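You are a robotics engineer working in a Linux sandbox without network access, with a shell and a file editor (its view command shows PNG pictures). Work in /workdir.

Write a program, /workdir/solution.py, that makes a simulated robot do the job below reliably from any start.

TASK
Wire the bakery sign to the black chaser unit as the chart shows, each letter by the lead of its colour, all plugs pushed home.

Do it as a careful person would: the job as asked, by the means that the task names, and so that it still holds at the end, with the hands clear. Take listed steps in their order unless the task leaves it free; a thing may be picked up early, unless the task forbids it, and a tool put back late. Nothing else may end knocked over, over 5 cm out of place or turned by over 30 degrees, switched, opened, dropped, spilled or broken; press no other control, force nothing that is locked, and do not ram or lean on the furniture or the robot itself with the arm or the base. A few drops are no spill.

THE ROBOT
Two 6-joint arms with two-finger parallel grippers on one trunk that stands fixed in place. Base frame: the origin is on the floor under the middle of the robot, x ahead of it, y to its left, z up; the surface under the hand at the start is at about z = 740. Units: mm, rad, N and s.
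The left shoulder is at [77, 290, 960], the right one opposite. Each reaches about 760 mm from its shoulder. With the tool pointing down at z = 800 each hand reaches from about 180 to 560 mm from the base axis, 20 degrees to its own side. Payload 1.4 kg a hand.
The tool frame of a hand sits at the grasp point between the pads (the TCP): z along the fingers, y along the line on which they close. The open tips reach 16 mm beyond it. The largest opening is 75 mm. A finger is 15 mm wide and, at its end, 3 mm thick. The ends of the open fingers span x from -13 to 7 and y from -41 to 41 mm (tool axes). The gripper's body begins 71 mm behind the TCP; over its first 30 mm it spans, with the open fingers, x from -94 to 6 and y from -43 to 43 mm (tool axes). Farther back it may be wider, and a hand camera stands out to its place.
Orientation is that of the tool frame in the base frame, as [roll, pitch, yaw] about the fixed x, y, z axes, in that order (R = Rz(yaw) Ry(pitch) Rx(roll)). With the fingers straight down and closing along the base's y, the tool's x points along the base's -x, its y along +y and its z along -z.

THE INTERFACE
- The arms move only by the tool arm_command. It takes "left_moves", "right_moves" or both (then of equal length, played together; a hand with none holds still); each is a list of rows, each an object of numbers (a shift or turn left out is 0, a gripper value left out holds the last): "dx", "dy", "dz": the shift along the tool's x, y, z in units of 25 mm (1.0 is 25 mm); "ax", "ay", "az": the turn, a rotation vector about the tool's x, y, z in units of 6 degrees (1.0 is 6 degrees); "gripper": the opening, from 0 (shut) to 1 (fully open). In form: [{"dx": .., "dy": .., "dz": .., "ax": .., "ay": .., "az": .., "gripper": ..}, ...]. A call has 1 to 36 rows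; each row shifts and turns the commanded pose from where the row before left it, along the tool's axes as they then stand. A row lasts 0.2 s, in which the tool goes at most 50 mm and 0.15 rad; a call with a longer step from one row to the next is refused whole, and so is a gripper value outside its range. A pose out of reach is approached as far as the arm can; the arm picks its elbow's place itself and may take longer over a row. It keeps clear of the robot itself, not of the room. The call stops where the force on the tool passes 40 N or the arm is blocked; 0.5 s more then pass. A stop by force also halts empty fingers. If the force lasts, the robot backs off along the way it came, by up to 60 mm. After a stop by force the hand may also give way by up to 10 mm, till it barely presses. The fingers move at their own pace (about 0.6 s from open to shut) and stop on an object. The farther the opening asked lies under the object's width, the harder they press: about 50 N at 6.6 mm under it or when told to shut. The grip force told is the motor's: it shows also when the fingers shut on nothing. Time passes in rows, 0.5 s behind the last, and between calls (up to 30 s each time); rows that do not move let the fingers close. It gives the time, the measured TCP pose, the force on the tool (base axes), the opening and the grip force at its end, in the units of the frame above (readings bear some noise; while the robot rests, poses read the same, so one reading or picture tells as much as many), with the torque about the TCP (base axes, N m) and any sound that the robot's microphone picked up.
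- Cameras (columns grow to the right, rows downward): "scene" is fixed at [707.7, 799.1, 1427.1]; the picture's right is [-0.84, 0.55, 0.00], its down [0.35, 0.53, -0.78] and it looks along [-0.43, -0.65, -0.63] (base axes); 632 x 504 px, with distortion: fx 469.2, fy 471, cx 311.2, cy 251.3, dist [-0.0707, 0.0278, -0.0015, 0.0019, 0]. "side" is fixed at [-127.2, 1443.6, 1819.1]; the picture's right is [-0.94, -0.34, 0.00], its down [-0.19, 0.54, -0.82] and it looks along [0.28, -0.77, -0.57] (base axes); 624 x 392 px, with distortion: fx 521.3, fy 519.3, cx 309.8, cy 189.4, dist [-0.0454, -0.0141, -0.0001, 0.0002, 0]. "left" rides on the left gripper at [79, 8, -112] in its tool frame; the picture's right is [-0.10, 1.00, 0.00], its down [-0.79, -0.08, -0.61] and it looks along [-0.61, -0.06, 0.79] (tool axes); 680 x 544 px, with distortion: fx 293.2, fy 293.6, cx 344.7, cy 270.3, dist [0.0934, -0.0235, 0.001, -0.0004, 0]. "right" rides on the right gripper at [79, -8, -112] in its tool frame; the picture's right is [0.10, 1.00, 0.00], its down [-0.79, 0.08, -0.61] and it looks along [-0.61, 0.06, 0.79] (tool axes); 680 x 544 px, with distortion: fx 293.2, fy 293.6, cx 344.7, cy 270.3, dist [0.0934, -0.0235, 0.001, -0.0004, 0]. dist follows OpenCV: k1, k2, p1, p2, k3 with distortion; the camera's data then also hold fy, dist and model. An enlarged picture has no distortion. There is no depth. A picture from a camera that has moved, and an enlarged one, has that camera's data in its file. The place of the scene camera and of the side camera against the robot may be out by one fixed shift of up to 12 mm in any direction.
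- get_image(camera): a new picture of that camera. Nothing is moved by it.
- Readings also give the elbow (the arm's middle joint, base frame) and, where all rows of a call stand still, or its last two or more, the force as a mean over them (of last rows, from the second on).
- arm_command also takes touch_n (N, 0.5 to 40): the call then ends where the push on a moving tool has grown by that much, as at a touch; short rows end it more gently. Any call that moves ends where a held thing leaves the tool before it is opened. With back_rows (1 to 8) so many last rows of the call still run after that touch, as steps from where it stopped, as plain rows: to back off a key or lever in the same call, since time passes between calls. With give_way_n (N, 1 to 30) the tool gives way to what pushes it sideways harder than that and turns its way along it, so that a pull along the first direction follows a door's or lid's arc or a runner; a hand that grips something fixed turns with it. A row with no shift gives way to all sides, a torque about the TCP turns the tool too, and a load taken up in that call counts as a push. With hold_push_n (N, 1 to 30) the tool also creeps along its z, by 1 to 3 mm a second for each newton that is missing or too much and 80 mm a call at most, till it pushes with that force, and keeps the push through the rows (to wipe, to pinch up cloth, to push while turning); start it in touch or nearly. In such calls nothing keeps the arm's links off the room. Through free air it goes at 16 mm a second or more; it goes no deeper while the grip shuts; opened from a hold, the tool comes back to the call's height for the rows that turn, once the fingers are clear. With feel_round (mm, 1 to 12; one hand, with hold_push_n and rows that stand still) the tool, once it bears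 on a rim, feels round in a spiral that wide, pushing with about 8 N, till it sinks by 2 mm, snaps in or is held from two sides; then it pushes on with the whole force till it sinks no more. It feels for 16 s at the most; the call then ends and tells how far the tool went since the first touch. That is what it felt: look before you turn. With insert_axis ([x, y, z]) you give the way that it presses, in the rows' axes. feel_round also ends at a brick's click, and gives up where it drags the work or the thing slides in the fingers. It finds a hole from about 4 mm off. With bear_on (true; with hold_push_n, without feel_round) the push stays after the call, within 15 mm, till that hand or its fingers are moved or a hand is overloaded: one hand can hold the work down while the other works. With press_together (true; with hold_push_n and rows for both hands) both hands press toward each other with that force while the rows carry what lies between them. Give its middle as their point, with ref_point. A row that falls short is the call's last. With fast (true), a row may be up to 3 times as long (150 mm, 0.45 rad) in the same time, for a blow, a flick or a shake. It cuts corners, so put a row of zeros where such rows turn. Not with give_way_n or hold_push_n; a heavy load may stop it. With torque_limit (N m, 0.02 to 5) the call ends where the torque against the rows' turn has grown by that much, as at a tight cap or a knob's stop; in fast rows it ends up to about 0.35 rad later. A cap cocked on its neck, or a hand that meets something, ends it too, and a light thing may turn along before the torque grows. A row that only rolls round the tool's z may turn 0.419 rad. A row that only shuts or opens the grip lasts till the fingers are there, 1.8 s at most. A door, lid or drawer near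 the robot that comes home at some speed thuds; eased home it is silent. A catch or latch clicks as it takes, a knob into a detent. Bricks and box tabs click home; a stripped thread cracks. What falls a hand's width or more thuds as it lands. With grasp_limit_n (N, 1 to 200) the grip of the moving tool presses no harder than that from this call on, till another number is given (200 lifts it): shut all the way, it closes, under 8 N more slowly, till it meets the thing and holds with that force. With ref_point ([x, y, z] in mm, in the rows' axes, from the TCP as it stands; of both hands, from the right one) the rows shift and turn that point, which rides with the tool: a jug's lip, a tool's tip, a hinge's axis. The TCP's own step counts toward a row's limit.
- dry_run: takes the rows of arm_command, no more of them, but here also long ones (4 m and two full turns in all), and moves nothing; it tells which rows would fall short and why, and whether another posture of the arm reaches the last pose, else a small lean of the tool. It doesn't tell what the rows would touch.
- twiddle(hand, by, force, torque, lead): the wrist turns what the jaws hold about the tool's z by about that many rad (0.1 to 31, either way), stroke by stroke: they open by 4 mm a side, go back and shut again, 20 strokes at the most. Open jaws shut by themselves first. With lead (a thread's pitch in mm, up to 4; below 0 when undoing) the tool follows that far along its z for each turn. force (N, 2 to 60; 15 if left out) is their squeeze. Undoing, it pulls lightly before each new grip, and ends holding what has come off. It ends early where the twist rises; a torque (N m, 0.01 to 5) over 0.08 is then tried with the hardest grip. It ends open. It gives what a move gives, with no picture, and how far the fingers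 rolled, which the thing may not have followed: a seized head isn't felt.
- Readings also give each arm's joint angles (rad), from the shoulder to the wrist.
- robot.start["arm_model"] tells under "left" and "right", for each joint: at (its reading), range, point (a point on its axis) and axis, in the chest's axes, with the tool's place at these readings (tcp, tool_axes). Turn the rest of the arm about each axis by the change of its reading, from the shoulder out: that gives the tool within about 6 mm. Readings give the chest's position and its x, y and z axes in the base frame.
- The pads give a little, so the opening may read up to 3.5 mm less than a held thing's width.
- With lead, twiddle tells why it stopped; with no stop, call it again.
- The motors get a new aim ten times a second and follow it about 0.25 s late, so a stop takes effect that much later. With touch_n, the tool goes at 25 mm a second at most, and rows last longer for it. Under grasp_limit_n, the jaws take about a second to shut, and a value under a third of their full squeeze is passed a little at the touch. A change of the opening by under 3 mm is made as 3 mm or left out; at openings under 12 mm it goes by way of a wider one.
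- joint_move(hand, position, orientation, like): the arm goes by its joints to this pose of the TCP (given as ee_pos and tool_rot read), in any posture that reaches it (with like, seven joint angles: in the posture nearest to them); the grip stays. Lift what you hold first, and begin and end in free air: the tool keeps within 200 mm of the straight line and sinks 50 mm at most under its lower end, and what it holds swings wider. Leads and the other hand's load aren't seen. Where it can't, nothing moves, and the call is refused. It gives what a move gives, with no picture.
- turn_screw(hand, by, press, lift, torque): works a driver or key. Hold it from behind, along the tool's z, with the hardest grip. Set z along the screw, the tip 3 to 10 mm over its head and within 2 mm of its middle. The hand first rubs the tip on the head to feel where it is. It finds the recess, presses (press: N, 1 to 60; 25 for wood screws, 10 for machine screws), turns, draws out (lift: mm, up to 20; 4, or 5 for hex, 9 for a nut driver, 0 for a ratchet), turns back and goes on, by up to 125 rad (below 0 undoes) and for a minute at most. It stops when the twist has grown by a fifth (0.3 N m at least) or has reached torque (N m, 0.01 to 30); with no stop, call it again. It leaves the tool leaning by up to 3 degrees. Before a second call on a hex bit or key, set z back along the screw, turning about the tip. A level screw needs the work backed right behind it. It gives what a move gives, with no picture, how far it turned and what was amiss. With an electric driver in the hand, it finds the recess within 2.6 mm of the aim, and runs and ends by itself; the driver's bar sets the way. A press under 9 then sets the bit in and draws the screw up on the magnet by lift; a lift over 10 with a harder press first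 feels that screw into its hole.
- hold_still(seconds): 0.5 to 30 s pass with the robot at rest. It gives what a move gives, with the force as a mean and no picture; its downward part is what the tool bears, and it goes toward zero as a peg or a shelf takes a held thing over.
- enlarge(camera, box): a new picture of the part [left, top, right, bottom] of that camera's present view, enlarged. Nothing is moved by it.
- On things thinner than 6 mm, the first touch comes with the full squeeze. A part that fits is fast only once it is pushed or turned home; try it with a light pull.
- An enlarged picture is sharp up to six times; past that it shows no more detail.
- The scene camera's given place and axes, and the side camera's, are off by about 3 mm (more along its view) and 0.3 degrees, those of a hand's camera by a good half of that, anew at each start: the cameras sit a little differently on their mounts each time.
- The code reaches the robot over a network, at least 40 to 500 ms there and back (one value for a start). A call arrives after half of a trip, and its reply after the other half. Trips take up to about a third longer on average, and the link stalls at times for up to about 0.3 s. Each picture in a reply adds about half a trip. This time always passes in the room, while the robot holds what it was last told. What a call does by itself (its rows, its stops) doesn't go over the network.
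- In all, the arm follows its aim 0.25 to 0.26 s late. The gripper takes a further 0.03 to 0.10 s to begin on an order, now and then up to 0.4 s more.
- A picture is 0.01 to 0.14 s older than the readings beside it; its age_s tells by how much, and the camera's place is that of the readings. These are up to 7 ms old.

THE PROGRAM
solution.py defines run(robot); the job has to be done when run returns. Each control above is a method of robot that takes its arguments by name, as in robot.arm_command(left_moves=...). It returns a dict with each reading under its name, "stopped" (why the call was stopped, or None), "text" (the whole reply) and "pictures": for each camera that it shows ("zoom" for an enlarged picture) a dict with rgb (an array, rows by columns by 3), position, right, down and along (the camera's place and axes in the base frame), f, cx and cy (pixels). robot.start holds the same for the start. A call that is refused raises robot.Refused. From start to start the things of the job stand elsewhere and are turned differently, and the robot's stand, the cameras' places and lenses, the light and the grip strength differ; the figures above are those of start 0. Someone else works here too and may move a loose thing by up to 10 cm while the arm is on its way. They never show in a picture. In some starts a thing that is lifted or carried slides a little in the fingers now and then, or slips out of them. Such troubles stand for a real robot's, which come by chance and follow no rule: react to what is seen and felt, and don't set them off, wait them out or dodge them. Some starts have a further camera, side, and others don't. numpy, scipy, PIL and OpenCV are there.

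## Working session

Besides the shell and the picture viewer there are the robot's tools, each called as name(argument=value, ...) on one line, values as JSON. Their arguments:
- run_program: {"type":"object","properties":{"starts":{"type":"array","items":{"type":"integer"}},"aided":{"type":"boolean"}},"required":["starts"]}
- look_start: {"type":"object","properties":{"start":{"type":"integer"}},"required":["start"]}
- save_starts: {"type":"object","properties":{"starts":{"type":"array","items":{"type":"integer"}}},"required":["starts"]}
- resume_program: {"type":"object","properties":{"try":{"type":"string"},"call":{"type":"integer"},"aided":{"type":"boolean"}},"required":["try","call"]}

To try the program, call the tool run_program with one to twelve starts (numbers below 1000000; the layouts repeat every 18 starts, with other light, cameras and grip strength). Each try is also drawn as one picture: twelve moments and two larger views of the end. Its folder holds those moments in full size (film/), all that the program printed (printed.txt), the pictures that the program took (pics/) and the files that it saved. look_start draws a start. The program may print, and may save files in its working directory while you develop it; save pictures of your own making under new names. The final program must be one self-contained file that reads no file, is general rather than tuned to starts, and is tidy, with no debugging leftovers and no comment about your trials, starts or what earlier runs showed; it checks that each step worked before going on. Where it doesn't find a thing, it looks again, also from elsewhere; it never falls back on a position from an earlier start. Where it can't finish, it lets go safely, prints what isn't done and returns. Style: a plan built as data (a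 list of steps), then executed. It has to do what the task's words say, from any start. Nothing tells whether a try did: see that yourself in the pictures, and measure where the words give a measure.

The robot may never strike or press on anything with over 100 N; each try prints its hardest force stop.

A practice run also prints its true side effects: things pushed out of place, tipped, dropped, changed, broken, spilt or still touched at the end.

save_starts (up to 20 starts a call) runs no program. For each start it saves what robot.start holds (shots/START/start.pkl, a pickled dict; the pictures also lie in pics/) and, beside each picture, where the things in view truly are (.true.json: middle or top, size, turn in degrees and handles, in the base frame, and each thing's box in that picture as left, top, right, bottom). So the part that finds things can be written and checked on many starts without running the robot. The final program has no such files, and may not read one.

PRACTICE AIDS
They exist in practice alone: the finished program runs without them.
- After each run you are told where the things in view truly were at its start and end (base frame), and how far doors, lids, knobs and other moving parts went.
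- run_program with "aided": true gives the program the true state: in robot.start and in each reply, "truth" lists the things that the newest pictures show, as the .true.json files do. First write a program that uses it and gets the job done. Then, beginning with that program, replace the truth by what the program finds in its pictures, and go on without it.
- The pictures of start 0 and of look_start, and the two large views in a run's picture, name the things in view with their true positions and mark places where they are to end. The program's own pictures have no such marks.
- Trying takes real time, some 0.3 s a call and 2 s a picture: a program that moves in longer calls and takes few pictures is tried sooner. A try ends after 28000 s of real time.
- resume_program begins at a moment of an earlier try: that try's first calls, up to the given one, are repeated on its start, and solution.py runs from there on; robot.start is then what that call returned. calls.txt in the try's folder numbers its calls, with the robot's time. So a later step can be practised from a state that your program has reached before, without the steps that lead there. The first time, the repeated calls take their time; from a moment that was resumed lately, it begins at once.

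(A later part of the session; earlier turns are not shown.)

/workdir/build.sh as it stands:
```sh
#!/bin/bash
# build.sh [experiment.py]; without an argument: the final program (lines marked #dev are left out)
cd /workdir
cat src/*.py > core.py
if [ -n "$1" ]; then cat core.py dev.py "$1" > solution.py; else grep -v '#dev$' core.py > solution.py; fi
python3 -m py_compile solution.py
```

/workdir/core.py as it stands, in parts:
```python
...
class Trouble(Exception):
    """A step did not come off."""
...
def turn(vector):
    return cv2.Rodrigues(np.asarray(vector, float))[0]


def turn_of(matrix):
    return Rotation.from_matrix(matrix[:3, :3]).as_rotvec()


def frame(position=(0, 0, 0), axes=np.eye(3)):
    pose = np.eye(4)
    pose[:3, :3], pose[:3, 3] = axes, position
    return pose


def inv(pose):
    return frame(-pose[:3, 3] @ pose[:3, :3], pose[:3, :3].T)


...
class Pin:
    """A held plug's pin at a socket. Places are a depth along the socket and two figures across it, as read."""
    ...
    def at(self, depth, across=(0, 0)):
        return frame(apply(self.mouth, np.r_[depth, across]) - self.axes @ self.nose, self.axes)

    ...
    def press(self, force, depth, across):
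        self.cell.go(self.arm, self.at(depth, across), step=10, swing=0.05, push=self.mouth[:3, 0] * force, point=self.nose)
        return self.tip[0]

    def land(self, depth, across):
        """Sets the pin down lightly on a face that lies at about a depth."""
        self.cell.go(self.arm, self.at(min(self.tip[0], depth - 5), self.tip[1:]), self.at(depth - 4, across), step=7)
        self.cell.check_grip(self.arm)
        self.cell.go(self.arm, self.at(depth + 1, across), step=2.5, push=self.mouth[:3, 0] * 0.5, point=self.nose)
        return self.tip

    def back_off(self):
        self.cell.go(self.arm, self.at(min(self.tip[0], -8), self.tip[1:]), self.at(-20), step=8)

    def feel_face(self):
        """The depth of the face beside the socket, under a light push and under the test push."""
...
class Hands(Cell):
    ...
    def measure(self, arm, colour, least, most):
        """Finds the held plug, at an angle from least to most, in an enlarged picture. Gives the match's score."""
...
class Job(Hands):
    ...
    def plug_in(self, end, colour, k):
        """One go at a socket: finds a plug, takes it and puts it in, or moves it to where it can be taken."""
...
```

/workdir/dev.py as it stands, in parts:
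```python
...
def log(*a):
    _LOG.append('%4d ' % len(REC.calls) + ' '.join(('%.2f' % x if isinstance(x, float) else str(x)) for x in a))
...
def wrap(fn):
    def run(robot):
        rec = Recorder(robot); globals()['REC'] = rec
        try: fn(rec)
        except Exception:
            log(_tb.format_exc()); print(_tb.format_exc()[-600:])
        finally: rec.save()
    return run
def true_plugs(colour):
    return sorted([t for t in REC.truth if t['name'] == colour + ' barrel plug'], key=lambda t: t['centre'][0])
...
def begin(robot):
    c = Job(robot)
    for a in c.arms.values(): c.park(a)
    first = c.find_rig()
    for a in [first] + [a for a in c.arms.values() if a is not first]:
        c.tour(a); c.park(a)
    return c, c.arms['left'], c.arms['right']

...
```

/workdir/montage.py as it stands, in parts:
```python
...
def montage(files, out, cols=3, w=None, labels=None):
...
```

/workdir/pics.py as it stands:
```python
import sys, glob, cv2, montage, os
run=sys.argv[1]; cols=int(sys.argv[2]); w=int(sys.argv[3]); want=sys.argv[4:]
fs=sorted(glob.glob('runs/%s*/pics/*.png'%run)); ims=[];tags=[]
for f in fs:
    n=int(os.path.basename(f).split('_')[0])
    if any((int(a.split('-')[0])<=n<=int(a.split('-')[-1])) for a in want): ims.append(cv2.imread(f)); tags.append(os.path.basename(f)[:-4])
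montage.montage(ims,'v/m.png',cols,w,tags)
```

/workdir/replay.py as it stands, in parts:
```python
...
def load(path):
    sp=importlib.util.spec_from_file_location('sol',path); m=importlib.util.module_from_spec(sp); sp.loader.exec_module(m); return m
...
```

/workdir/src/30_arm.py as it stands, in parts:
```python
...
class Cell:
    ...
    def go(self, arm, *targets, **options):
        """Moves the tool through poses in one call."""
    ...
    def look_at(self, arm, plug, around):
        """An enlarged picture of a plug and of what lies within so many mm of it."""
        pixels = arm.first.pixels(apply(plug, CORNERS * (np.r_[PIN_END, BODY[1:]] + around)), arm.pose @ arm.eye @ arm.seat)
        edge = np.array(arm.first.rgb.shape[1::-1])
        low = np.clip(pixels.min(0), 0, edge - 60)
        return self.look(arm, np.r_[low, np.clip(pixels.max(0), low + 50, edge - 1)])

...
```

```bash
cd /workdir && cat runs/026_start0/log.txt; sed -n 85,152p runs/026_start0/calls.txt | cut -c1-200; ls runs/026_start0 runs/026_start0/pics | head -80
```

```text
  39 survey left blue [('0.94', 'rig [ 48.3 245.3 -29.6] h -175')] [array([ 62., 240., -30.]), array([369., 250., -30.])]
  39 take left -1 -10
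  41 close look 1.00 q 0.94 rig [ 47.  244.3 -29.7] h -177 moved [-1.2 -1.  -0. ]
  44 shut 12.60 off [-0.7 -2.3 -1. ]
  49 in hand 0.77 c [ 5.1  0.  11.6] g 84.8 tip [28.   0.3 13.7] guess c [ 4.8  0.  12.2] g 80.0
  54 pivoted [ 50.  111.    0.8] 13.00
  57 in hand 0.84 c [-5.3 -0.4 18.5] g 27.6 tip [ 5.3 -0.3 38.9] guess c [-2.7  0.  19.1] g 22.0
  61 in hand 0.91 c [-6.3 -0.6 20.2] g 29.5 tip [ 5.  -0.4 40.2] guess c [-5.3 -0.4 18.5] g 27.6
  64 insert left chaser 4 spin -83
  69 face: landed [ 1.9  5.1 -1.2] light 1.5 pressed 2.8 [ 2.8  2.9 -1.2] [ 1.6 -0.8 10.2]
  72 peck [0.  1.2] landed [ 2.  -0.3  1.8] gain 3.2 [ 6.  -1.6  0.5]
  73    push 11 [ 9.  -0.8 -0.4] [-3.1  1.7 14.5] 11.90
  74    [heard: snap]
  74    push 15 [13.2 -3.3 -1.6] [ 1.6 -0.7 16.3] 11.90
  76    relaxed 8.7 [10.1  1.   1.1]
  81 survey right blue [('1.00', 'rig [ 124.7 -220.8  -29.6] h -49')] [array([ 10., -25.,  12.]), array([ 131., -229.,  -30.])]
  81 take right 1 22
  83 close look 1.00 q 0.97 rig [ 124.4 -219.   -29.5] h -49 moved [-0.4  1.8  0.1]
  88 shut 12.20 off [0.2 1.6 0.1]
  91 in hand 0.67 c [-8.8 -0.  16. ] g -63.1 tip [-29.4   0.   26.4] guess c [-8.8  0.  16.1] g -68.1
  94 insert right sign 4 spin 0
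  99 face: landed [0.7 7.5 0.7] light 1.3 pressed 3.1 [3.1 6.1 1.8] [-5.5  1.3 -0.1]
 102 peck [ 0.  -0.2] landed [ 1.6  0.2 -2.5] gain 2.8 [ 6.  -2.  -1.4]
 103    push 10 [ 7.  -2.4 -1.7] [-19.9  -8.1   1.8] 11.90
 104    push 13 [ 8.2 -3.  -1. ] [-15.5  -2.2   3.2] 11.90
 105    push 16 [ 9.2 -3.4 -0.5] [-15.4   1.1   1.9] 11.90
 106    push 18 [10.1 -3.8 -0.5] [-20.7  -1.1   1.8] 11.90
 107    [stopped: stopped in row 2 (right hand): the arm was blocked; the commanded pose is now the measured one]
 107    push 20 [ 4.4 -1.4 -2.1] [-1.3 -0.6 -2.5] 11.90
 108    [stopped: stopped in row 17 (right hand): the arm was blocked; the commanded pose is now the measured one]
 108    push 22 [ 4.5 -1.5 -2.1] [-1.8 -1.2 -3.7] 11.90
 109    [stopped: stopped in row 19 (right hand): the arm was blocked; the commanded pose is now the measured one]
 109    push 24 [ 4.8 -1.2 -1.8] [ 0.6  1.3 -1.6] 11.90
 111    relaxed 3.9 [ 5.2 -1.4 -2.2]
 114 peck [0. 0.] landed [ 4.9 -0.9 -1.3] gain 3.9 [ 7.  -2.1 -0.9]
 115    push 10 [ 8.  -2.6 -0.9] [-11.2  -1.7  -1. ] 11.90
 116    push 13 [ 9.1 -3.3 -0.3] [-13.5   1.5  -1.5] 11.90
 117    push 16 [10.  -3.5  0.1] [-19.3  -4.6  -3.3] 11.90
 118    [stopped: stopped in row 2 (right hand): the arm was blocked; the commanded pose is now the measured one]
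 118    push 18 [ 4.8 -1.3 -2.1] [-0.9  0.3 -1.3] 11.90
 119    push 20 [11.7 -4.3  0.7] [-25.8  -5.8  -3.2] 11.90
 120    [stopped: stopped in row 2 (right hand): the arm was blocked; the commanded pose is now the measured one]
 120    push 22 [ 4.9 -1.4 -1.8] [-1.5 -0.9 -2.4] 11.90
 121    push 24 [12.7 -4.4  1. ] [-31.8 -11.3  -1.8] 11.90
 123    relaxed 3.5 [ 4.8 -0.4 -1.5]
 126 peck [0.2 0.2] landed [ 4.1  0.5 -0.9] gain 3.7 [ 6.8 -1.4 -0.4]
 127    push 10 [ 8.4 -2.  -0.1] [-8.6  0.4 -4.7] 11.90
 128    [stopped: stopped in row 3 (right hand): the arm was blocked; the commanded pose is now the measured one]
 128    push 13 [ 5.  -1.2 -1.9] [-1.3 -0.1 -1.6] 11.90
 129    push 16 [10.1 -3.4  0.3] [-16.5  -3.8  -3.5] 11.90
 130    [stopped: stopped in row 2 (right hand): the arm was blocked; the commanded pose is now the measured one]
 130    push 18 [ 5.1 -1.1 -1.5] [-0.2  0.1 -0.6] 11.90
 131    push 20 [11.4 -3.6  0.7] [-24.2  -9.5  -2.9] 11.90
 132    [stopped: stopped in row 2 (right hand): the arm was blocked; the commanded pose is now the measured one]
 132    push 22 [ 5.3 -1.3 -1.8] [-2.5 -1.1 -2.6] 11.90
 133    [stopped: stopped in row 18 (right hand): the arm was blocked; the commanded pose is now the measured one]
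 133    push 24 [ 5.3 -1.  -1.7] [-1.9 -0.3 -1.5] 11.90
 134    [stopped: stopped in row 9 (right hand): the arm was blocked; the commanded pose is now the measured one]
 135    relaxed 2.2 [ 3.5  1.2 -0.8]
 138 peck [0.  0.8] landed [2.8 1.1 0.7] gain 3.2 [ 6.4 -1.4  1. ]
 139    push 10 [ 8.  -2.3  1.5] [-7.3 -1.3 -6.1] 11.90
 140    push 13 [ 8.6 -2.4  1.6] [-9.5 -3.  -4.5] 11.90
 141    push 16 [ 9.8 -2.8  2. ] [-19.2  -7.4  -7. ] 11.90
 142    [stopped: stopped in row 2 (right hand): the arm was blocked; the commanded pose is now the measured one]
 142    push 18 [ 5.3 -1.1 -0. ] [-0.7  0.2 -1.7] 11.90
 143    [stopped: stopped in row 15 (right hand): the arm was blocked; the commanded pose is now the measured one]
 143    push 20 [ 6.  -1.2 -0.1] [-1.2 -0.7 -1.7] 11.90
 144    [stopped: stopped in row 17 (right hand): the arm was blocked; the commanded pose is now the measured one]
 144    push 22 [ 6.6 -1.3  0.1] [-2.2 -1.  -2.5] 11.90
 145    [stopped: stopped in row 18 (right hand): the arm was blocked; the commanded pose is now the measured one]
 145    [heard: snap]
 145    push 24 [10.4 -1.3  0.8] [-0.5  0.1 -2.6] 11.90
 147    relaxed 7.0 [8.3 1.4 1.8]
85 127.3 s arm_command
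86 128.3 s arm_command
87 129.3 s arm_command
88 131.7 s arm_command
89 132.7 s arm_command
90 134.1 s arm_command
91 134.1 s enlarge
92 137.9 s arm_command
93 138.0 s get_image
94 138.1 s enlarge
95 139.3 s arm_command
96 140.7 s arm_command
97 142.1 s arm_command
98 143.1 s arm_command
99 144.6 s arm_command
100 147.6 s arm_command
101 149.4 s arm_command
102 151.1 s arm_command
103 152.4 s arm_command
104 153.6 s arm_command
105 154.8 s arm_command
106 155.8 s arm_command
107 157.2 s arm_command
108 161.7 s arm_command
109 166.6 s arm_command
110 169.2 s arm_command
111 171.6 s arm_command
112 173.3 s arm_command
113 174.7 s arm_command
114 176.3 s arm_command
115 177.7 s arm_command
116 178.8 s arm_command
117 180.0 s arm_command
118 181.5 s arm_command
119 185.3 s arm_command
120 186.8 s arm_command
121 190.9 s arm_command
122 193.5 s arm_command
123 195.9 s arm_command
124 197.7 s arm_command
125 198.9 s arm_command
126 200.4 s arm_command
127 201.6 s arm_command
128 203.3 s arm_command
129 206.3 s arm_command
130 207.8 s arm_command
131 211.5 s arm_command
132 213.0 s arm_command
133 217.7 s arm_command
134 220.6 s arm_command
135 221.3 s arm_command
136 223.1 s arm_command
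137 224.3 s arm_command
138 225.9 s arm_command
139 227.1 s arm_command
140 228.3 s arm_command
141 229.5 s arm_command
142 231.0 s arm_command
143 235.1 s arm_command
144 239.5 s arm_command
145 244.2 s arm_command
146 246.6 s arm_command
147 249.0 s arm_command
148 250.5 s arm_command
149 252.1 s arm_command
150 252.2 s get_image
runs/026_start0:
calls.txt
film
film.png
log.txt
pics
printed.txt
rec.pkl
solution.py

runs/026_start0/pics:
048_left.json
048_left.png
051_zoom.json
051_zoom.png
061_zoom.json
061_zoom.png
071_zoom.json
071_zoom.png
077_zoom.json
077_zoom.png
079_left.json
079_left.png
080_zoom.json
080_zoom.png
101_right.json
101_right.png
104_zoom.json
104_zoom.png
113_zoom.json
113_zoom.png
115_right.json
115_right.png
116_zoom.json
116_zoom.png
183_scene.json
183_scene.png
```

```bash
cd /workdir && cat > a18.py <<'E'
import pickle,sys,numpy as np
np.set_printoptions(precision=2,suppress=True,linewidth=200)
d=pickle.load(open('runs/%s/rec.pkl'%sys.argv[1],'rb'))
for i in range(int(sys.argv[2]),int(sys.argv[3])+1):
    n,k,r=d['calls'][i-1]
    if n!='arm_command': continue
    a='right' if 'right_moves' in k else 'left'
    rows=k[a+'_moves']
    A=np.array([[x.get(q,0) for q in('dx','dy','dz','ax','ay','az')] for x in rows])*[25,25,25,6,6,6]
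    print(i,len(rows),'last',A[-1],str(r['stopped'])[:18],np.array(r[a+'_moment']),np.degrees(r[a+'_joint angles']))
print(d['calls'][106][2]['text'])
E
python3 a18.py 026_start0 98 147; grep -l snap runs/*/log.txt; grep -B6 -A2 snap runs/01*/log.txt | cut -c1-170 | head -90
```

```text
98 2 last [-7.04  0.73  0.84 -0.   -1.13  0.5 ] None [ 0.   -0.08 -0.05] [ 44.52  44.4    0.    89.9   25.32 110.7   40.62]
99 5 last [-8.09  1.87  0.09 -0.38 -1.45  0.79] None [-0.14  0.05 -0.04] [ 44.4   44.4    0.    89.9   24.98 110.81  40.39]
100 12 last [-0.41 -6.21  2.12 -0.08 -0.03  0.02] None [-0.03  0.02 -0.07] [ 44.29  43.37   0.    92.88  22.8  110.29  40.51]
101 6 last [-2.23  0.36 -0.06 -0.09 -0.24  0.1 ] None [ 0.01 -0.08 -0.05] [ 43.77  43.37   0.    92.88  22.4  110.18  39.82]
102 5 last [-8.04  1.06  2.96  0.   -1.69  0.84] None [-0.14  0.14 -0.01] [ 43.49  43.77   0.    92.07  22.8  110.81  39.82]
103 3 last [-7.68  1.12  1.88 -0.19 -1.01  0.58] None [ 0.04 -0.08 -0.08] [ 43.32  44.29   0.    90.81  24.12 110.58  39.3 ]
104 3 last [-6.58  1.11  1.38 -0.16 -1.36  0.98] None [ 0.02 -0.1  -0.04] [ 43.2   44.29   0.    90.81  24.12 110.7   39.48]
105 3 last [-7.34  1.15  1.11 -0.12 -1.33  0.59] None [-0.09  0.1  -0.06] [ 43.09  44.29   0.    90.81  23.89 110.81  39.42]
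106 2 last [-7.37  1.25  1.13 -0.09 -1.32  0.83] None [ 0.   -0.03 -0.05] [ 43.09  44.18   0.    91.1   23.49 110.92  39.42]
107 2 last [-8.42  4.84 -0.12 -0.46 -1.5   0.89] stopped in row 2 ( [-0.04  0.2   0.03] [ 43.09  44.12   0.    90.99  24.41 109.32  39.02]
108 17 last [-8.45  2.94  3.45 -0.18 -1.8   1.03] stopped in row 17  [-0.08  0.19  0.01] [ 42.8   43.49   0.    92.07  23.09 108.4   39.08]
109 19 last [-8.29  3.22  3.63 -0.15 -1.78  0.98] stopped in row 19  [0.01 0.33 0.09] [ 42.69  43.37   0.    92.48  22.52 108.17  39.02]
110 10 last [-8.58  2.36  2.13 -0.06 -1.74  0.83] None [0.28 0.18 0.07] [ 43.09  43.72   0.    92.07  22.29 110.58  39.3 ]
111 9 last [ 9.28 -1.35  0.28  0.2   1.77 -0.87] None [0.06 0.08 0.04] [ 43.37  44.12   0.    91.5   23.61 110.18  39.42]
112 6 last [-3.14  1.73 -3.21 -0.03 -0.12  0.06] None [0.03 0.24 0.16] [ 44.4   43.09   0.    94.08  20.28 111.9   39.88]
113 4 last [-1.92 -0.15 -0.07 -0.19  0.21  0.26] None [-0.03  0.11  0.06] [ 43.77  43.09   0.    93.79  20.68 111.21  39.99]
114 5 last [-7.85  1.12  2.8  -0.14 -1.61  0.66] None [ 0.08  0.09 -0.05] [ 43.49  43.2    0.    93.51  20.91 111.1   39.99]
115 3 last [-8.99  1.38  2.06 -0.17 -1.37  0.71] None [-0.08  0.28 -0.05] [ 43.32  43.77   0.    92.07  22.52 110.98  39.59]
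116 3 last [-7.34  1.3   0.93 -0.15 -1.34  0.74] None [-0.16  0.23 -0.04] [ 43.2   43.77   0.    92.02  22.4  110.98  39.19]
117 3 last [-7.34  1.51  1.05 -0.13 -1.34  0.97] None [-0.02  0.13 -0.03] [ 43.09  43.77   0.    91.9   22.4  111.1   39.3 ]
118 2 last [-7.38  1.07  1.06 -0.12 -1.33  0.49] stopped in row 2 ( [-0.02  0.16  0.08] [ 43.2   43.77   0.    91.79  23.32 109.61  39.02]
119 16 last [-8.82  2.78  2.98 -0.2  -1.7   1.02] None [-0.03  0.15 -0.07] [ 42.69  43.37   0.    92.59  21.49 110.41  39.3 ]
120 2 last [-4.17  2.94 -0.29 -0.36 -0.75  0.49] stopped in row 2 ( [-0.01  0.31  0.07] [ 42.69  43.37   0.    92.48  22.57 108.4   39.19]
121 18 last [-8.84  3.1   3.42 -0.15 -1.79  0.97] None [ 0.26  0.35 -0.03] [ 42.4   43.49   0.    92.19  21.77 109.78  39.02]
122 10 last [ 8.96 -0.96 -0.35  0.13  1.58 -0.92] None [0.19 0.38 0.08] [ 42.69  43.72   0.    91.9   22.69 109.38  39.02]
123 9 last [ 9.38 -1.2   0.17  0.25  1.72 -0.9 ] None [0.06 0.26 0.09] [ 43.09  43.89   0.    91.39  23.78 109.21  39.59]
124 6 last [-3.08  1.38 -3.31 -0.03 -0.12  0.05] None [0.05 0.26 0.14] [ 44.    43.09   0.    93.51  21.2  110.92  40.62]
125 3 last [-2.13 -0.68 -0.13 -0.11  0.16 -0.12] None [-0.01  0.22  0.09] [ 43.6   43.09   0.    93.28  21.49 110.29  40.39]
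126 5 last [-7.45  1.8   2.59 -0.13 -1.65  0.7 ] None [0.17 0.26 0.02] [ 43.32  43.37   0.    92.82  21.77 110.41  40.39]
127 3 last [-9.57  0.48  2.51 -0.15 -1.3   0.84] None [ 0.12  0.23 -0.02] [ 43.2   43.49   0.    92.42  22.12 110.52  39.71]
128 3 last [-7.32  1.26  0.9  -0.15 -1.34  0.74] stopped in row 3 ( [-0.03  0.16  0.09] [ 43.2   43.72   0.    92.19  22.92 109.72  39.59]
129 12 last [-9.48  2.39  2.03 -0.18 -1.69  0.89] None [ 0.05  0.16 -0.09] [ 42.91  43.6    0.    92.07  22.29 110.41  39.59]
130 2 last [-5.75  3.39  0.1  -0.53 -1.06  0.68] stopped in row 2 ( [0.01 0.22 0.08] [ 42.97  43.77   0.    91.5   23.72 109.09  39.42]
131 16 last [-8.61  2.82  2.52 -0.2  -1.68  0.89] None [0.33 0.44 0.03] [ 42.69  43.72   0.    91.79  22.52 110.29  39.42]
132 2 last [-5.5   1.    0.83 -0.16 -0.81  0.63] stopped in row 2 ( [-0.04  0.16  0.06] [ 42.69  43.72   0.    91.79  23.38 108.29  39.08]
133 18 last [-8.85  3.34  3.21 -0.19 -1.8   1.  ] stopped in row 18  [0.01 0.35 0.1 ] [ 42.51  43.32   0.    92.59  22.29 107.89  39.42]
134 9 last [-9.41  2.4   1.18 -0.07 -1.76  0.74] stopped in row 9 ( [-0.04  0.19  0.07] [ 42.91  43.77   0.    91.62  23.49 108.92  39.42]
135 1 last [-4.97  4.32 -5.53  0.17 -0.77 -0.37] None [0.15 0.22 0.02] [ 43.32  43.77   0.    91.39  23.78 108.98  39.42]
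136 6 last [-3.17 -0.97 -3.43 -0.1  -0.03  0.02] None [-0.02  0.16  0.09] [ 43.77  42.97   0.    93.39  21.49 110.29  40.51]
137 3 last [-1.68  0.05 -0.63  0.08 -0.1  -0.11] None [-0.01  0.23  0.08] [ 43.72  43.09   0.    92.82  22.4  110.12  40.51]
138 5 last [-7.75  1.68  2.59 -0.06 -1.69  0.73] None [0.16 0.33 0.04] [ 43.32  43.09   0.    92.7   22.17 110.41  40.51]
139 3 last [-9.27  0.78  2.41 -0.26 -1.2   0.85] None [0.04 0.18 0.05] [ 43.2   43.49   0.    91.9   22.98 110.52  39.88]
140 3 last [-6.47  2.39  0.28 -0.26 -1.32  0.62] None [-0.07  0.48  0.1 ] [ 43.09  43.49   0.    91.79  22.98 110.52  39.59]
141 3 last [-7.3   1.24  1.01 -0.12 -1.33  0.77] None [ 0.    0.17 -0.04] [ 42.97  43.72   0.    91.27  23.49 110.58  39.42]
142 2 last [-7.33  1.19  1.02 -0.11 -1.32  0.79] stopped in row 2 ( [-0.01  0.2   0.03] [ 43.09  43.72   0.    91.27  24.01 109.38  39.19]
143 15 last [-9.1   3.03  2.29 -0.21 -1.74  0.97] stopped in row 15  [-0.04  0.19  0.07] [ 42.8   43.6    0.    91.5   23.78 108.69  39.59]
144 17 last [-8.71  2.94  2.5  -0.18 -1.71  0.87] stopped in row 17  [-0.04  0.11 -0.01] [ 42.63  43.32   0.    92.07  22.92 108.29  39.02]
145 18 last [-8.7   3.1   2.73 -0.13 -1.72  0.94] stopped in row 18  [0.02 0.21 0.03] [ 42.51  43.32   0.    92.42  21.77 108.92  39.3 ]
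146 9 last [-8.77  2.38  0.33 -0.08 -1.58  0.73] None [0.18 0.31 0.14] [ 42.91  43.6    0.    91.79  22.12 110.98  39.71]
147 9 last [ 9.46 -0.9   0.22  0.18  1.77 -0.96] None [0.04 0.25 0.05] [ 43.37  43.77   0.    91.21  23.2  110.52  39.48]
time: 157.2
left_ee_pos: [287.0, 356.7, 978.3]
left_tool_rot: [3.136, 0.065, -3.112]
left_ft_force: [0.2, -0.4, 0.5]
left_moment: [0.0, 0.0, 0.0]
left_grip_width: 74.9
left_grasp_force: 0.1
left_joint angles: [-0.215, -0.042, 0.0, 1.864, 1.253, 1.564, -0.185]
left_elbow: [69.1, 302.1, 1224.1]
right_ee_pos: [423.9, 0.9, 781.5]
right_tool_rot: [-3.119, 0.485, -3.126]
right_ft_force: [-1.3, -0.6, -2.5]
right_moment: [-0.04, 0.2, 0.03]
right_grip_width: 11.9
right_grasp_force: 45.8
right_joint angles: [0.752, 0.77, 0.0, 1.588, 0.426, 1.908, 0.681]
right_elbow: [209.1, -161.0, 1150.1]
right joints allow a turn about the tool's z of: [1.396, -2.793]
chest position: [0.1, -0.0, 960.1]
chest axes: [[1.0, 0.0, -0.0001], [0.0, 1.0, 0.0], [0.0001, 0.0, 1.0]]
stops so far: 1
stopped in row 2 (right hand): the arm was blocked; the commanded pose is now the measured one
runs/019_start0/log.txt
runs/026_start0/log.txt
runs/019_start0/log.txt-  85 push 6 tip [ 0.3 -0.4 -3.2] F [0.8 0.8 5. ] lag [0.1 2.  0.7 3.  0.6 0.2] w 11.90
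runs/019_start0/log.txt-  87 push 8 tip [ 1.6  0.7 -3.3] F [ 0.6 -2.7  4.1] lag [-0.2  1.3  1.1  3.8  0.7 -0.3] w 11.90
runs/019_start0/log.txt-  89 push 10 tip [-0.2 -0.1 -3.5] F [ 2.7 -4.3  3.9] lag [ 0.   1.7  1.5  4.7  0.7 -0.4] w 11.90
runs/019_start0/log.txt-  91 push 13 tip [-0.4  2.5 -4.6] F [-3.3  1.4  6.9] lag [-0.2  2.3  1.9  5.8  0.9 -0.3] w 11.90
runs/019_start0/log.txt-  93 push 16 tip [-0.8  2.6 -6.3] F [-1.6 -0.2  9.9] lag [-0.2  2.7  2.5  6.4  1.1 -0.4] w 11.90
runs/019_start0/log.txt-  95 push 20 tip [-2.   2.8 -8.1] F [ 0.5 -2.5 11. ] lag [-0.3  3.7  3.1  8.2  1.2 -0.4] w 11.90
runs/019_start0/log.txt:  97    [heard: snap]
runs/019_start0/log.txt-  97 push 25 tip [ -4.4   5.5 -13.2] F [-0.3 -4.7 15.2] lag [-0.4  4.4  3.6 11.5  1.4 -0.4] w 11.90
runs/019_start0/log.txt-  99 relax tip [ 2.7  0.1 -8.4] F [-1.1  0.3 -0.8] lag [-0.1 -0.5 -0.2 -0.7  0.3 -0.2] w 11.90
```

```bash
cd /workdir && python3 pics.py 026 2 640 113-116
```

```text
(no output)
```

View /workdir/v/m.png

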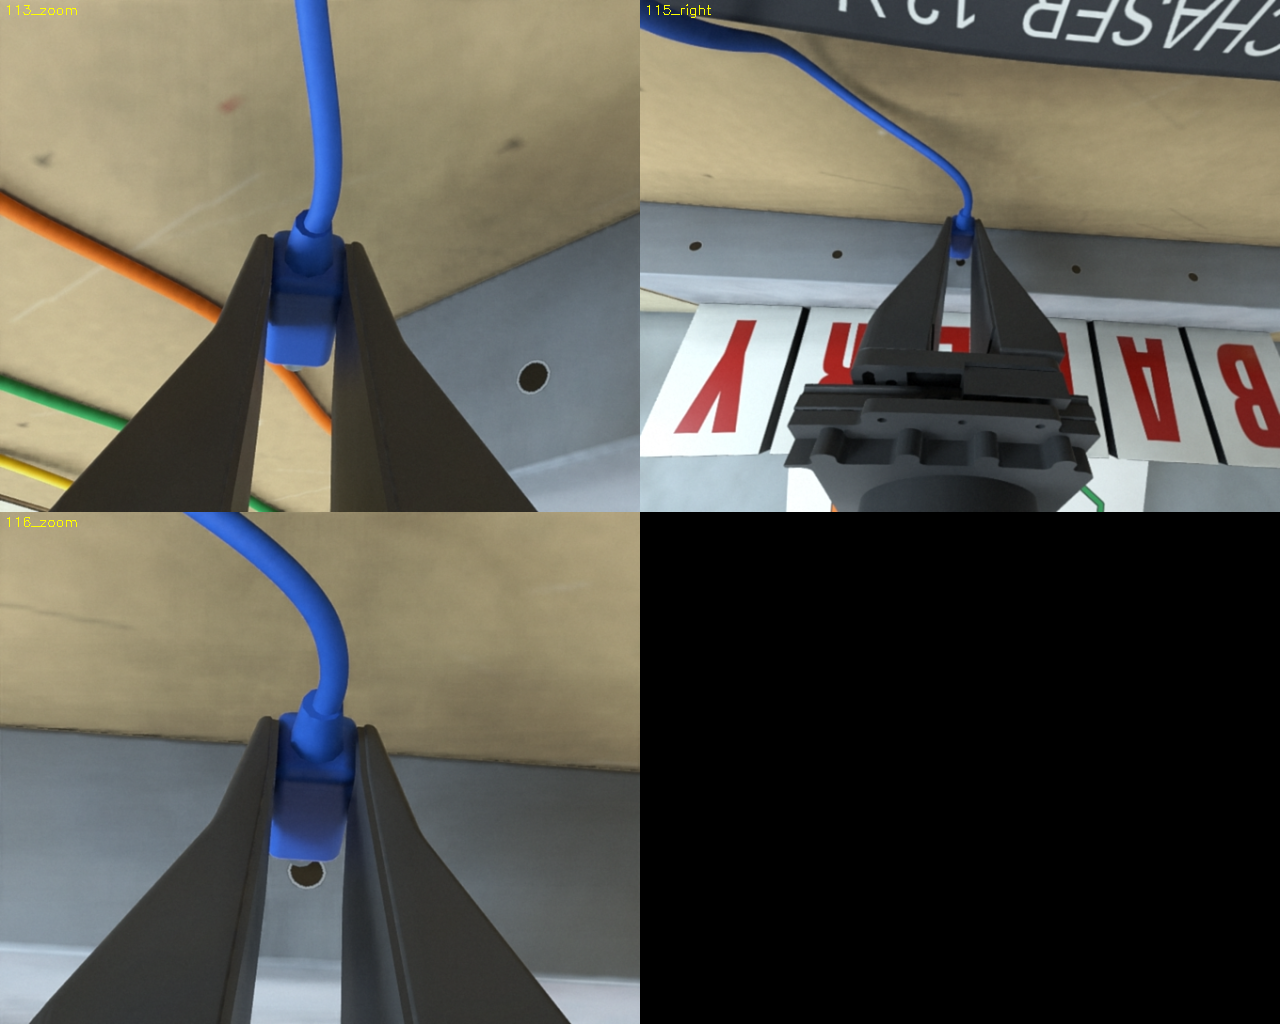

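```bash
cd /workdir && python3 - <<'E'
import pickle
d=pickle.load(open('runs/026_start0/rec.pkl','rb'))
for i in (90,92,149):
    r=d['calls'][i][2]
    print(i,[t for t in r.get('truth',[]) if 'blue barrel' in t['name']])
E
cat > e13.py <<'E'
RESUME = ('026_start0', 94)
_seek = Pin.seek
def seek(self, pushes, tries=12):
    if len(REC.calls) < 90: return _seek(self, pushes, tries)
    c, arm = self.cell, self.arm
    face, pressed = self.feel_face()
    base = self.axes.copy()
    for pitch, yaw in ((0, 0), (-5, 0), (5, 0), (10, 0), (5, 4), (5, -4), (5, 0)):
        self.back_off()
        self.axes = turn(self.mouth[:3, :3] @ np.radians([0, pitch, yaw])) @ base
        c.go(arm, self.at(-10, (0.3, -1.5)), step=10)
        landed = self.land(face, (0.3, -1.5))
        d = self.press(7, face + 2, landed[1:])
        t7 = self.tip
        P = self.at(face + 5, landed[1:])
        c.go(arm, P, P, P, P, step=15, swing=0.05, push=np.outer([13, 13.1, 13, 2], self.mouth[:3, 0]), point=self.nose)
        log('lean', pitch, yaw, 'landed', landed, 'gain %.1f' % (d - pressed), t7, 'after 13:', self.tip, 'tool', np.degrees(turn_of(inv(self.mouth) @ arm.pose @ c.hold)))
        if c.snaps > 1: break
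    self.back_off()
    c.measure(arm, 'blue', -80, -50)
    raise Trouble('end')
Pin.seek = seek
def main(robot):
    c, L, R = begin(robot); c.sides = {}
    for end in ('chaser', 'sign'):
        c.plug_in(end, 'blue', 3)
run = wrap(main)
E
./build.sh e13.py
```

```text
90 [{'name': 'blue barrel plug', 'centre': [282.0, 21.0, 788.0], 'size': [13.0, 13.0, 46.0], 'yaw': -174.0, 'tilt': 3, 'foot_top_z': [765.0, 812.0]}, {'name': 'blue barrel plug', 'centre': [406.0, -182.0, 769.0], 'size': [13.0, 13.0, 46.0], 'yaw': -139.0, 'tilt': 90, 'foot_top_z': [763.0, 776.0]}]
92 [{'name': 'blue barrel plug', 'centre': [282.0, 21.0, 788.0], 'size': [13.0, 13.0, 46.0], 'yaw': -174.0, 'tilt': 3, 'foot_top_z': [765.0, 812.0]}, {'name': 'blue barrel plug', 'centre': [418.0, -3.0, 771.0], 'size': [13.0, 13.0, 46.0], 'yaw': -90.0, 'tilt': 96, 'foot_top_z': [763.0, 780.0]}]
149 [{'name': 'blue barrel plug', 'centre': [282.0, 20.0, 788.0], 'size': [13.0, 13.0, 46.0], 'yaw': -174.0, 'tilt': 2, 'foot_top_z': [765.0, 812.0]}, {'name': 'blue barrel plug', 'centre': [443.0, -1.0, 769.0], 'size': [13.0, 13.0, 46.0], 'yaw': -90.0, 'tilt': 93, 'foot_top_z': [762.0, 777.0]}]
```

resume_program(try="026_start0", call=94, aided=true)

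```text
start 0: the program ran to its end; ended at 233 s after 49 calls; force stops 0; side effects: bakery blue b is still touched; picture: runs/027_start0/film.png
truly, at the start (base frame, mm): green jumper lead middle [465.0, -312.0, 743.0]; green barrel plug middle [313.0, -290.0, 746.0], turned -98.0 degrees; green barrel plug middle [616.0, -333.0, 746.0], turned -98.0 degrees; red jumper lead middle [444.0, 435.0, 743.0]; red barrel plug middle [296.0, 472.0, 746.0], turned -104.0 degrees; red barrel plug middle [593.0, 399.0, 746.0], turned -104.0 degrees; yellow jumper lead middle [346.0, -350.0, 743.0]; yellow barrel plug middle [193.0, -341.0, 746.0], turned -93.0 degrees; yellow barrel plug middle [499.0, -359.0, 746.0], turned -93.0 degrees; blue jumper lead middle [483.0, 293.0, 743.0]; blue barrel plug middle [330.0, 286.0, 746.0], turned -87.0 degrees; blue barrel plug middle [636.0, 302.0, 746.0], turned -87.0 degrees; white jumper lead middle [355.0, 350.0, 743.0]; white barrel plug middle [202.0, 345.0, 746.0], turned -88.0 degrees; white barrel plug middle [508.0, 356.0, 746.0], turned -88.0 degrees; orange jumper lead middle [431.0, -240.0, 743.0]
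truly, at the end (base frame, mm): green jumper lead middle [465.0, -312.0, 743.0]; green barrel plug middle [313.0, -290.0, 746.0], turned -98.0 degrees; green barrel plug middle [616.0, -333.0, 746.0], turned -98.0 degrees; red jumper lead middle [444.0, 435.0, 743.0]; red barrel plug middle [296.0, 472.0, 746.0], turned -104.0 degrees; red barrel plug middle [593.0, 399.0, 746.0], turned -104.0 degrees; yellow jumper lead middle [346.0, -350.0, 743.0]; yellow barrel plug middle [499.0, -359.0, 746.0], turned -93.0 degrees; blue jumper lead middle [325.0, -26.0, 782.0]; blue barrel plug middle [282.0, 21.0, 790.0], turned -173.0 degrees; blue barrel plug middle [401.0, 1.0, 766.0], turned -89.0 degrees; white jumper lead middle [355.0, 350.0, 743.0]; white barrel plug middle [202.0, 345.0, 746.0], turned -88.0 degrees; white barrel plug middle [508.0, 356.0, 746.0], turned -88.0 degrees; orange jumper lead middle [431.0, -240.0, 743.0]; orange barrel plug middle [280.0, -213.0, 746.0], turned -100.0 degrees
Traceback (most recent call last):
  File "solution.py", line 1376, in run
    try: fn(rec)
         ~~^^^^^
  File "solution.py", line 1437, in main
    c.plug_in(end, 'blue', 3)
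    ~~~~~~~~~^^^^^^^^^^^^^^^^
  File "solution.py", line 1326, in plug_in
    if self.insert(arm, end, k):
       ~~~~~~~~~~~^^^^^^^^^^^^^
  File "solution.py", line 1232, in insert
    if pin.seek(PUSHES[end]):
       ~~~~~~~~^^^^^^^^^^^^^
  File "solution.py", line 1432, in seek
    raise Trouble('end')
<run_path>.Trouble: end
```

```bash
cd /workdir && awk '$1>=94' runs/027*/log.txt | cut -c1-200 | head -30
```

```text
  94 insert right sign 4 spin 0
  99 face: landed [1.7 9.4 1.5] light 2.6 pressed 4.3 [4.3 8.2 1.8] [-7.3  0.3  0.5]
 105 lean 0 0 landed [ 3.  -0.8 -0.6] gain 2.8 [ 7.1 -1.8  0.7] after 13: [ 5.9 -1.3 -0.6] tool [-0.5  0.   0.3]
 111 lean -5 0 landed [ 2.2  2.  -0. ] gain 1.6 [ 5.9 -0.9  1. ] after 13: [2.8 2.1 0.2] tool [-0.2 -4.5  0.2]
 117 lean 5 0 landed [ 3.  -0.8 -1.6] gain 2.9 [ 7.2 -1.9 -0.7] after 13: [ 6.9 -1.1 -1.6] tool [-0.4  5.2  0.4]
 123 lean 10 0 landed [ 2.3  1.8 -1.5] gain 2.8 [ 7.1 -0.9 -0.3] after 13: [ 3.3  2.4 -1.1] tool [-0.2 10.7  0.6]
 129 lean 5 4 landed [-3.4 -2.  -1. ] gain -0.2 [ 4.1 -4.   1.6] after 13: [ 2.  -3.3  0.5] tool [-0.3  5.8  4.1]
 135 lean 5 -4 landed [ 2.8 -1.   0.1] gain 2.6 [ 6.9 -1.9  1. ] after 13: [ 6.9 -1.3  0.4] tool [-0.1  4.9 -3.9]
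 141 lean 5 0 landed [ 2.1  1.9 -0.1] gain 2.9 [ 7.2 -1.   1.4] after 13: [3.7 2.1 0.6] tool [-0.5  5.7  0.7]
 143 in hand 0.74 c [-6.2 -0.3 18.5] g -66.0 tip [-27.2   0.   27.9] guess c [-8.8 -0.  16. ] g -63.1
 143 Traceback (most recent call last):
  File "solution.py", line 1376, in run
    try: fn(rec)
         ~~^^^^^
  File "solution.py", line 1437, in main
    c.plug_in(end, 'blue', 3)
    ~~~~~~~~~^^^^^^^^^^^^^^^^
  File "solution.py", line 1326, in plug_in
    if self.insert(arm, end, k):
       ~~~~~~~~~~~^^^^^^^^^^^^^
  File "solution.py", line 1232, in insert
    if pin.seek(PUSHES[end]):
       ~~~~~~~~^^^^^^^^^^^^^
  File "solution.py", line 1432, in seek
    raise Trouble('end')
<run_path>.Trouble: end
```

```bash
cd /workdir && ls runs/027*/pics | tail -4; python3 - <<'E'
import pickle,cv2,numpy as np,montage
d=pickle.load(open('runs/027_start0/rec.pkl','rb'))
ims=[];tags=[]
for i in (83,91,94,143):
    r=d['calls'][i-1][2]
    print(i,[ (t['centre'],t['tilt'],t['yaw']) for t in r.get('truth',[]) if 'blue barrel' in t['name']], r.get('right_ee_pos'))
    ims.append(cv2.cvtColor(cv2.imdecode(r['pictures']['zoom']['png'],1),cv2.COLOR_RGB2BGR)); tags.append(str(i))
montage.montage(ims,'v/m.png',2,600,tags)
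E
```

```text
117_zoom.json
117_zoom.png
175_zoom.json
175_zoom.png
83 [([282.0, 21.0, 788.0], 3, -174.0), ([407.0, -181.0, 746.0], 90, -138.0)] None
91 [([282.0, 21.0, 788.0], 3, -174.0), ([406.0, -182.0, 769.0], 90, -139.0)] None
94 [([282.0, 21.0, 788.0], 3, -174.0), ([418.0, -3.0, 771.0], 96, -90.0)] None
143 [([282.0, 21.0, 790.0], 2, -173.0), ([402.0, 1.0, 766.0], 87, -89.0)] None
```

View /workdir/v/m.png

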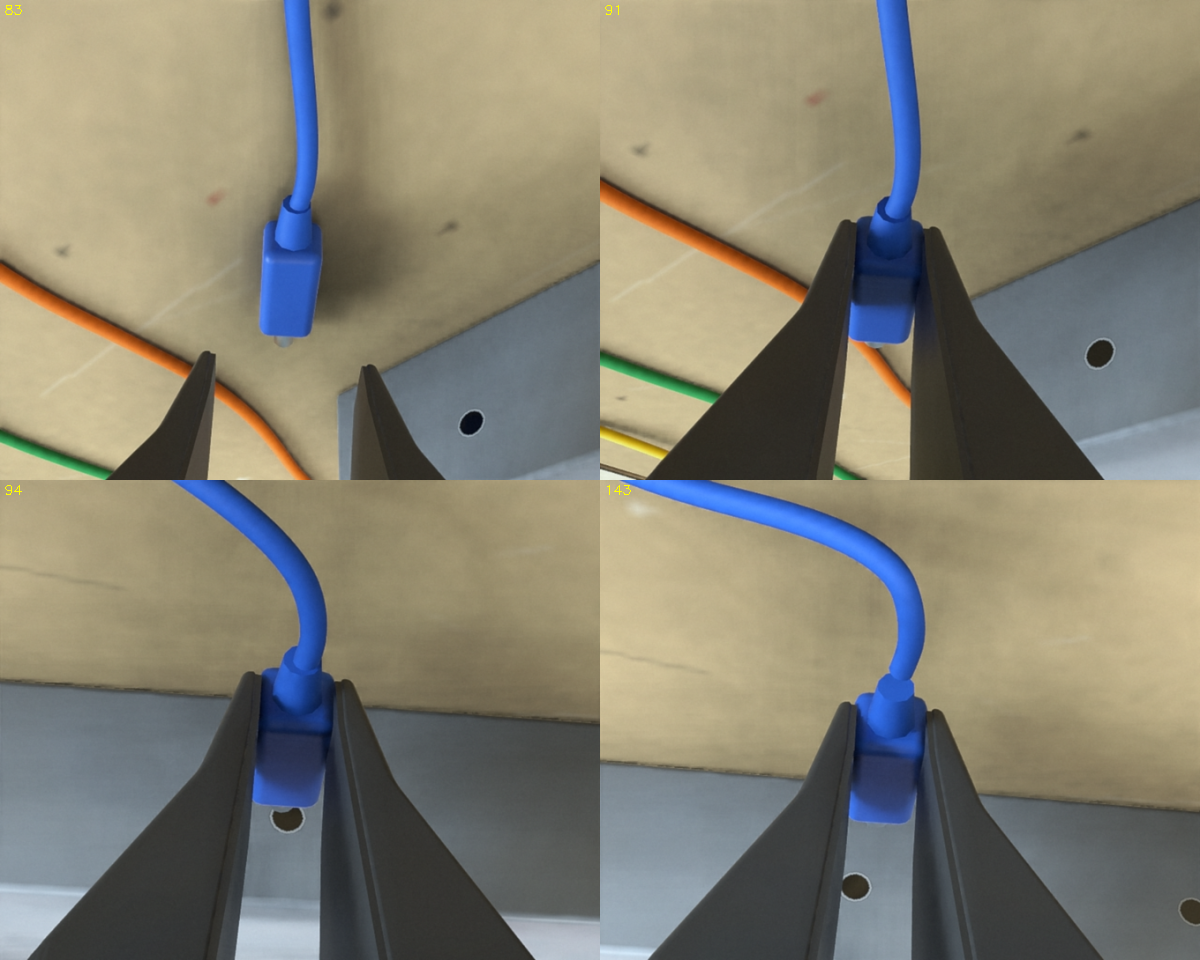

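```bash
cd /workdir && ls runs/027*/film; python3 - <<'E'
import glob,cv2,montage
fs=sorted(glob.glob('runs/027*/film/*'))
ims=[cv2.imread(f) for f in fs]
print([i.shape for i in ims][:3])
E
cat runs/027*/printed.txt | tail -3
```

```text
00_44s.png
01_57s.png
02_67s.png
03_83s.png
04_97s.png
05_109s.png
06_132s.png
07_153s.png
08_172s.png
09_195s.png
10_220s.png
11_233s.png
[(400, 640, 3), (400, 640, 3), (400, 640, 3)]
    raise Trouble('end')
<run_path>.Trouble: end
```

View /workdir/runs/027_start0/film.png

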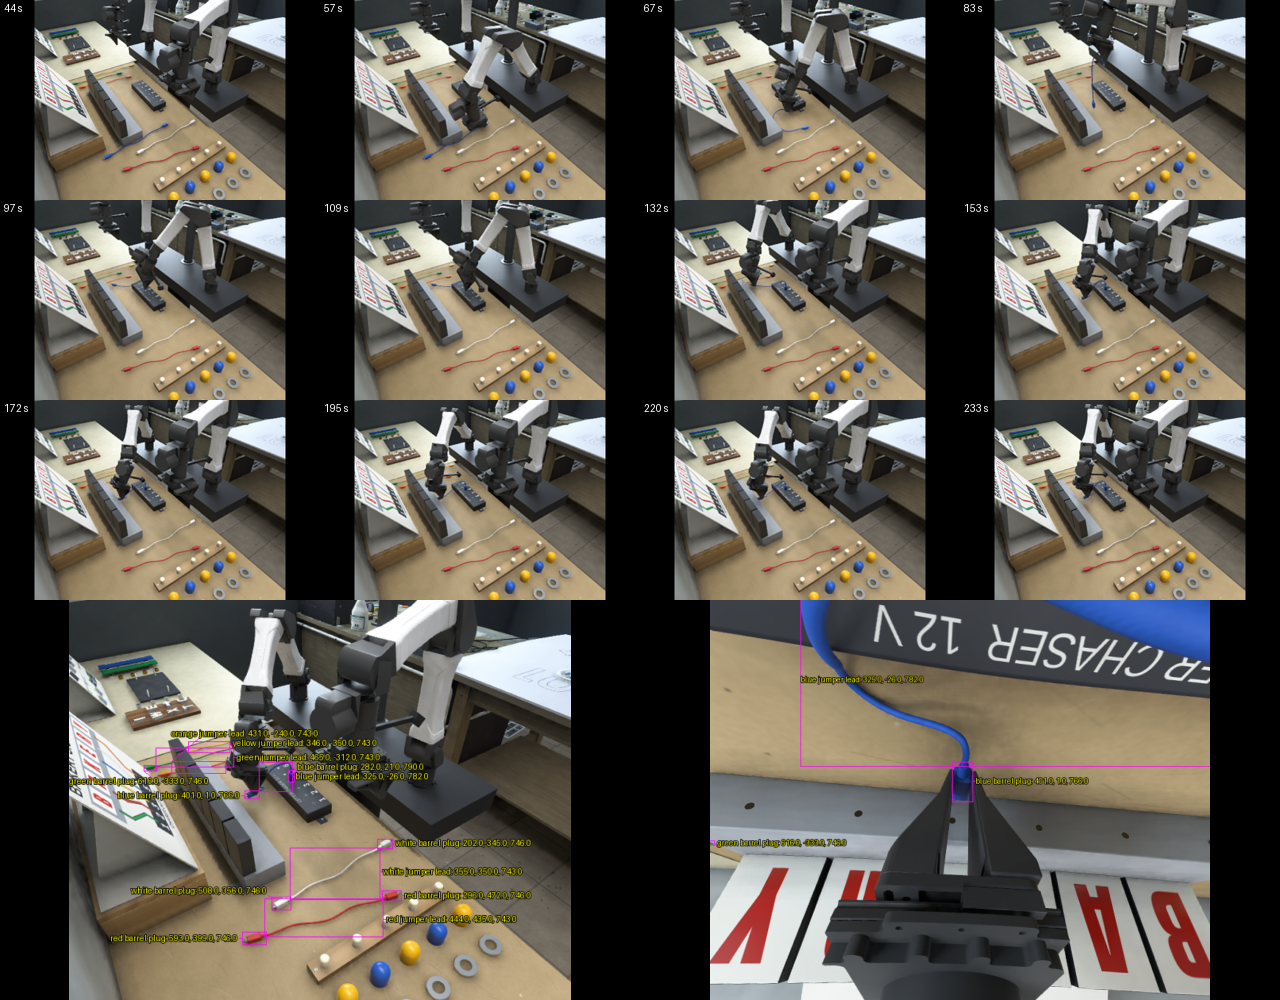

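```bash
cd /workdir && cat >> dev.py <<'E'
def tt(c, colour, cam='scene'):
    c.robot.get_image(camera=cam)
    log('   truth', [(t['centre'], t['tilt'], t['yaw']) for t in true_plugs(colour)])
E
cat > e13.py <<'E'
RESUME = ('026_start0', 94)
_seek = Pin.seek
def seek(self, pushes, tries=12):
    if len(REC.calls) < 90: return _seek(self, pushes, tries)
    c, arm = self.cell, self.arm
    tt(c, 'blue')
    self.axes = turn(self.mouth[:3, :3] @ np.radians([0, 5, 0])) @ self.axes
    face, pressed = self.feel_face()
    landed = self.land(face, (-0.5, -1.5))
    d = self.press(7, face + 2, landed[1:])
    log('landed', landed, 'gain %.1f' % (d - pressed))
    for f in (13, 16, 19, 22, 26, 30):
        P = self.at(face + 8, landed[1:])
        c.go(arm, P, P, P, P, step=15, swing=0.05, push=np.outer([f, f + .1, f, 2], self.mouth[:3, 0]), point=self.nose)
        log('push', f, self.tip - [face, 0, 0], 'tool', np.degrees(turn_of(inv(self.mouth) @ arm.pose @ c.hold)))
        tt(c, 'blue', 'right')
        if c.snaps > 1: break
    for f in (30, 36):
        c.go(arm, P, P, P, P, step=15, swing=0.05, push=np.outer([f, f + .1, f, 2], self.mouth[:3, 0]), point=self.nose)
        log('push', f, self.tip - [face, 0, 0], 'tool', np.degrees(turn_of(inv(self.mouth) @ arm.pose @ c.hold)))
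        tt(c, 'blue', 'right')
    c.look_at(arm, self.mouth @ frame(X * -25), 20)
    return True
Pin.seek = seek
def main(robot):
    c, L, R = begin(robot); c.sides = {}
    for end in ('chaser', 'sign'):
        c.plug_in(end, 'blue', 3)
    tt(c, 'blue')
run = wrap(main)
E
./build.sh e13.py
```

```text
(no output)
```

resume_program(try="026_start0", call=94, aided=true)

```text
start 0: the program ran to its end; ended at 195 s after 29 calls; force stops 4, the hardest at 40 N; side effects: none; picture: runs/028_start0/film.png
truly, at the start (base frame, mm): green jumper lead middle [465.0, -312.0, 743.0]; green barrel plug middle [313.0, -290.0, 746.0], turned -98.0 degrees; green barrel plug middle [616.0, -333.0, 746.0], turned -98.0 degrees; red jumper lead middle [444.0, 435.0, 743.0]; red barrel plug middle [296.0, 472.0, 746.0], turned -104.0 degrees; red barrel plug middle [593.0, 399.0, 746.0], turned -104.0 degrees; yellow jumper lead middle [346.0, -350.0, 743.0]; yellow barrel plug middle [193.0, -341.0, 746.0], turned -93.0 degrees; yellow barrel plug middle [499.0, -359.0, 746.0], turned -93.0 degrees; blue jumper lead middle [483.0, 293.0, 743.0]; blue barrel plug middle [330.0, 286.0, 746.0], turned -87.0 degrees; blue barrel plug middle [636.0, 302.0, 746.0], turned -87.0 degrees; white jumper lead middle [355.0, 350.0, 743.0]; white barrel plug middle [202.0, 345.0, 746.0], turned -88.0 degrees; white barrel plug middle [508.0, 356.0, 746.0], turned -88.0 degrees; orange jumper lead middle [431.0, -240.0, 743.0]
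truly, at the end (base frame, mm): green jumper lead middle [465.0, -312.0, 743.0]; green barrel plug middle [313.0, -290.0, 746.0], turned -98.0 degrees; green barrel plug middle [616.0, -333.0, 746.0], turned -98.0 degrees; red jumper lead middle [444.0, 435.0, 743.0]; red barrel plug middle [296.0, 472.0, 746.0], turned -104.0 degrees; red barrel plug middle [593.0, 399.0, 746.0], turned -104.0 degrees; yellow jumper lead middle [346.0, -350.0, 743.0]; blue jumper lead middle [331.0, -42.0, 781.0]; blue barrel plug middle [282.0, 21.0, 790.0], turned -174.0 degrees; blue barrel plug middle [435.0, -30.0, 748.0], turned -64.0 degrees; white jumper lead middle [355.0, 350.0, 743.0]; white barrel plug middle [202.0, 345.0, 746.0], turned -88.0 degrees; white barrel plug middle [508.0, 356.0, 746.0], turned -88.0 degrees; orange jumper lead middle [431.0, -240.0, 743.0]; orange barrel plug middle [280.0, -213.0, 746.0], turned -100.0 degrees; orange barrel plug middle [582.0, -266.0, 746.0], turned -100.0 degrees
```

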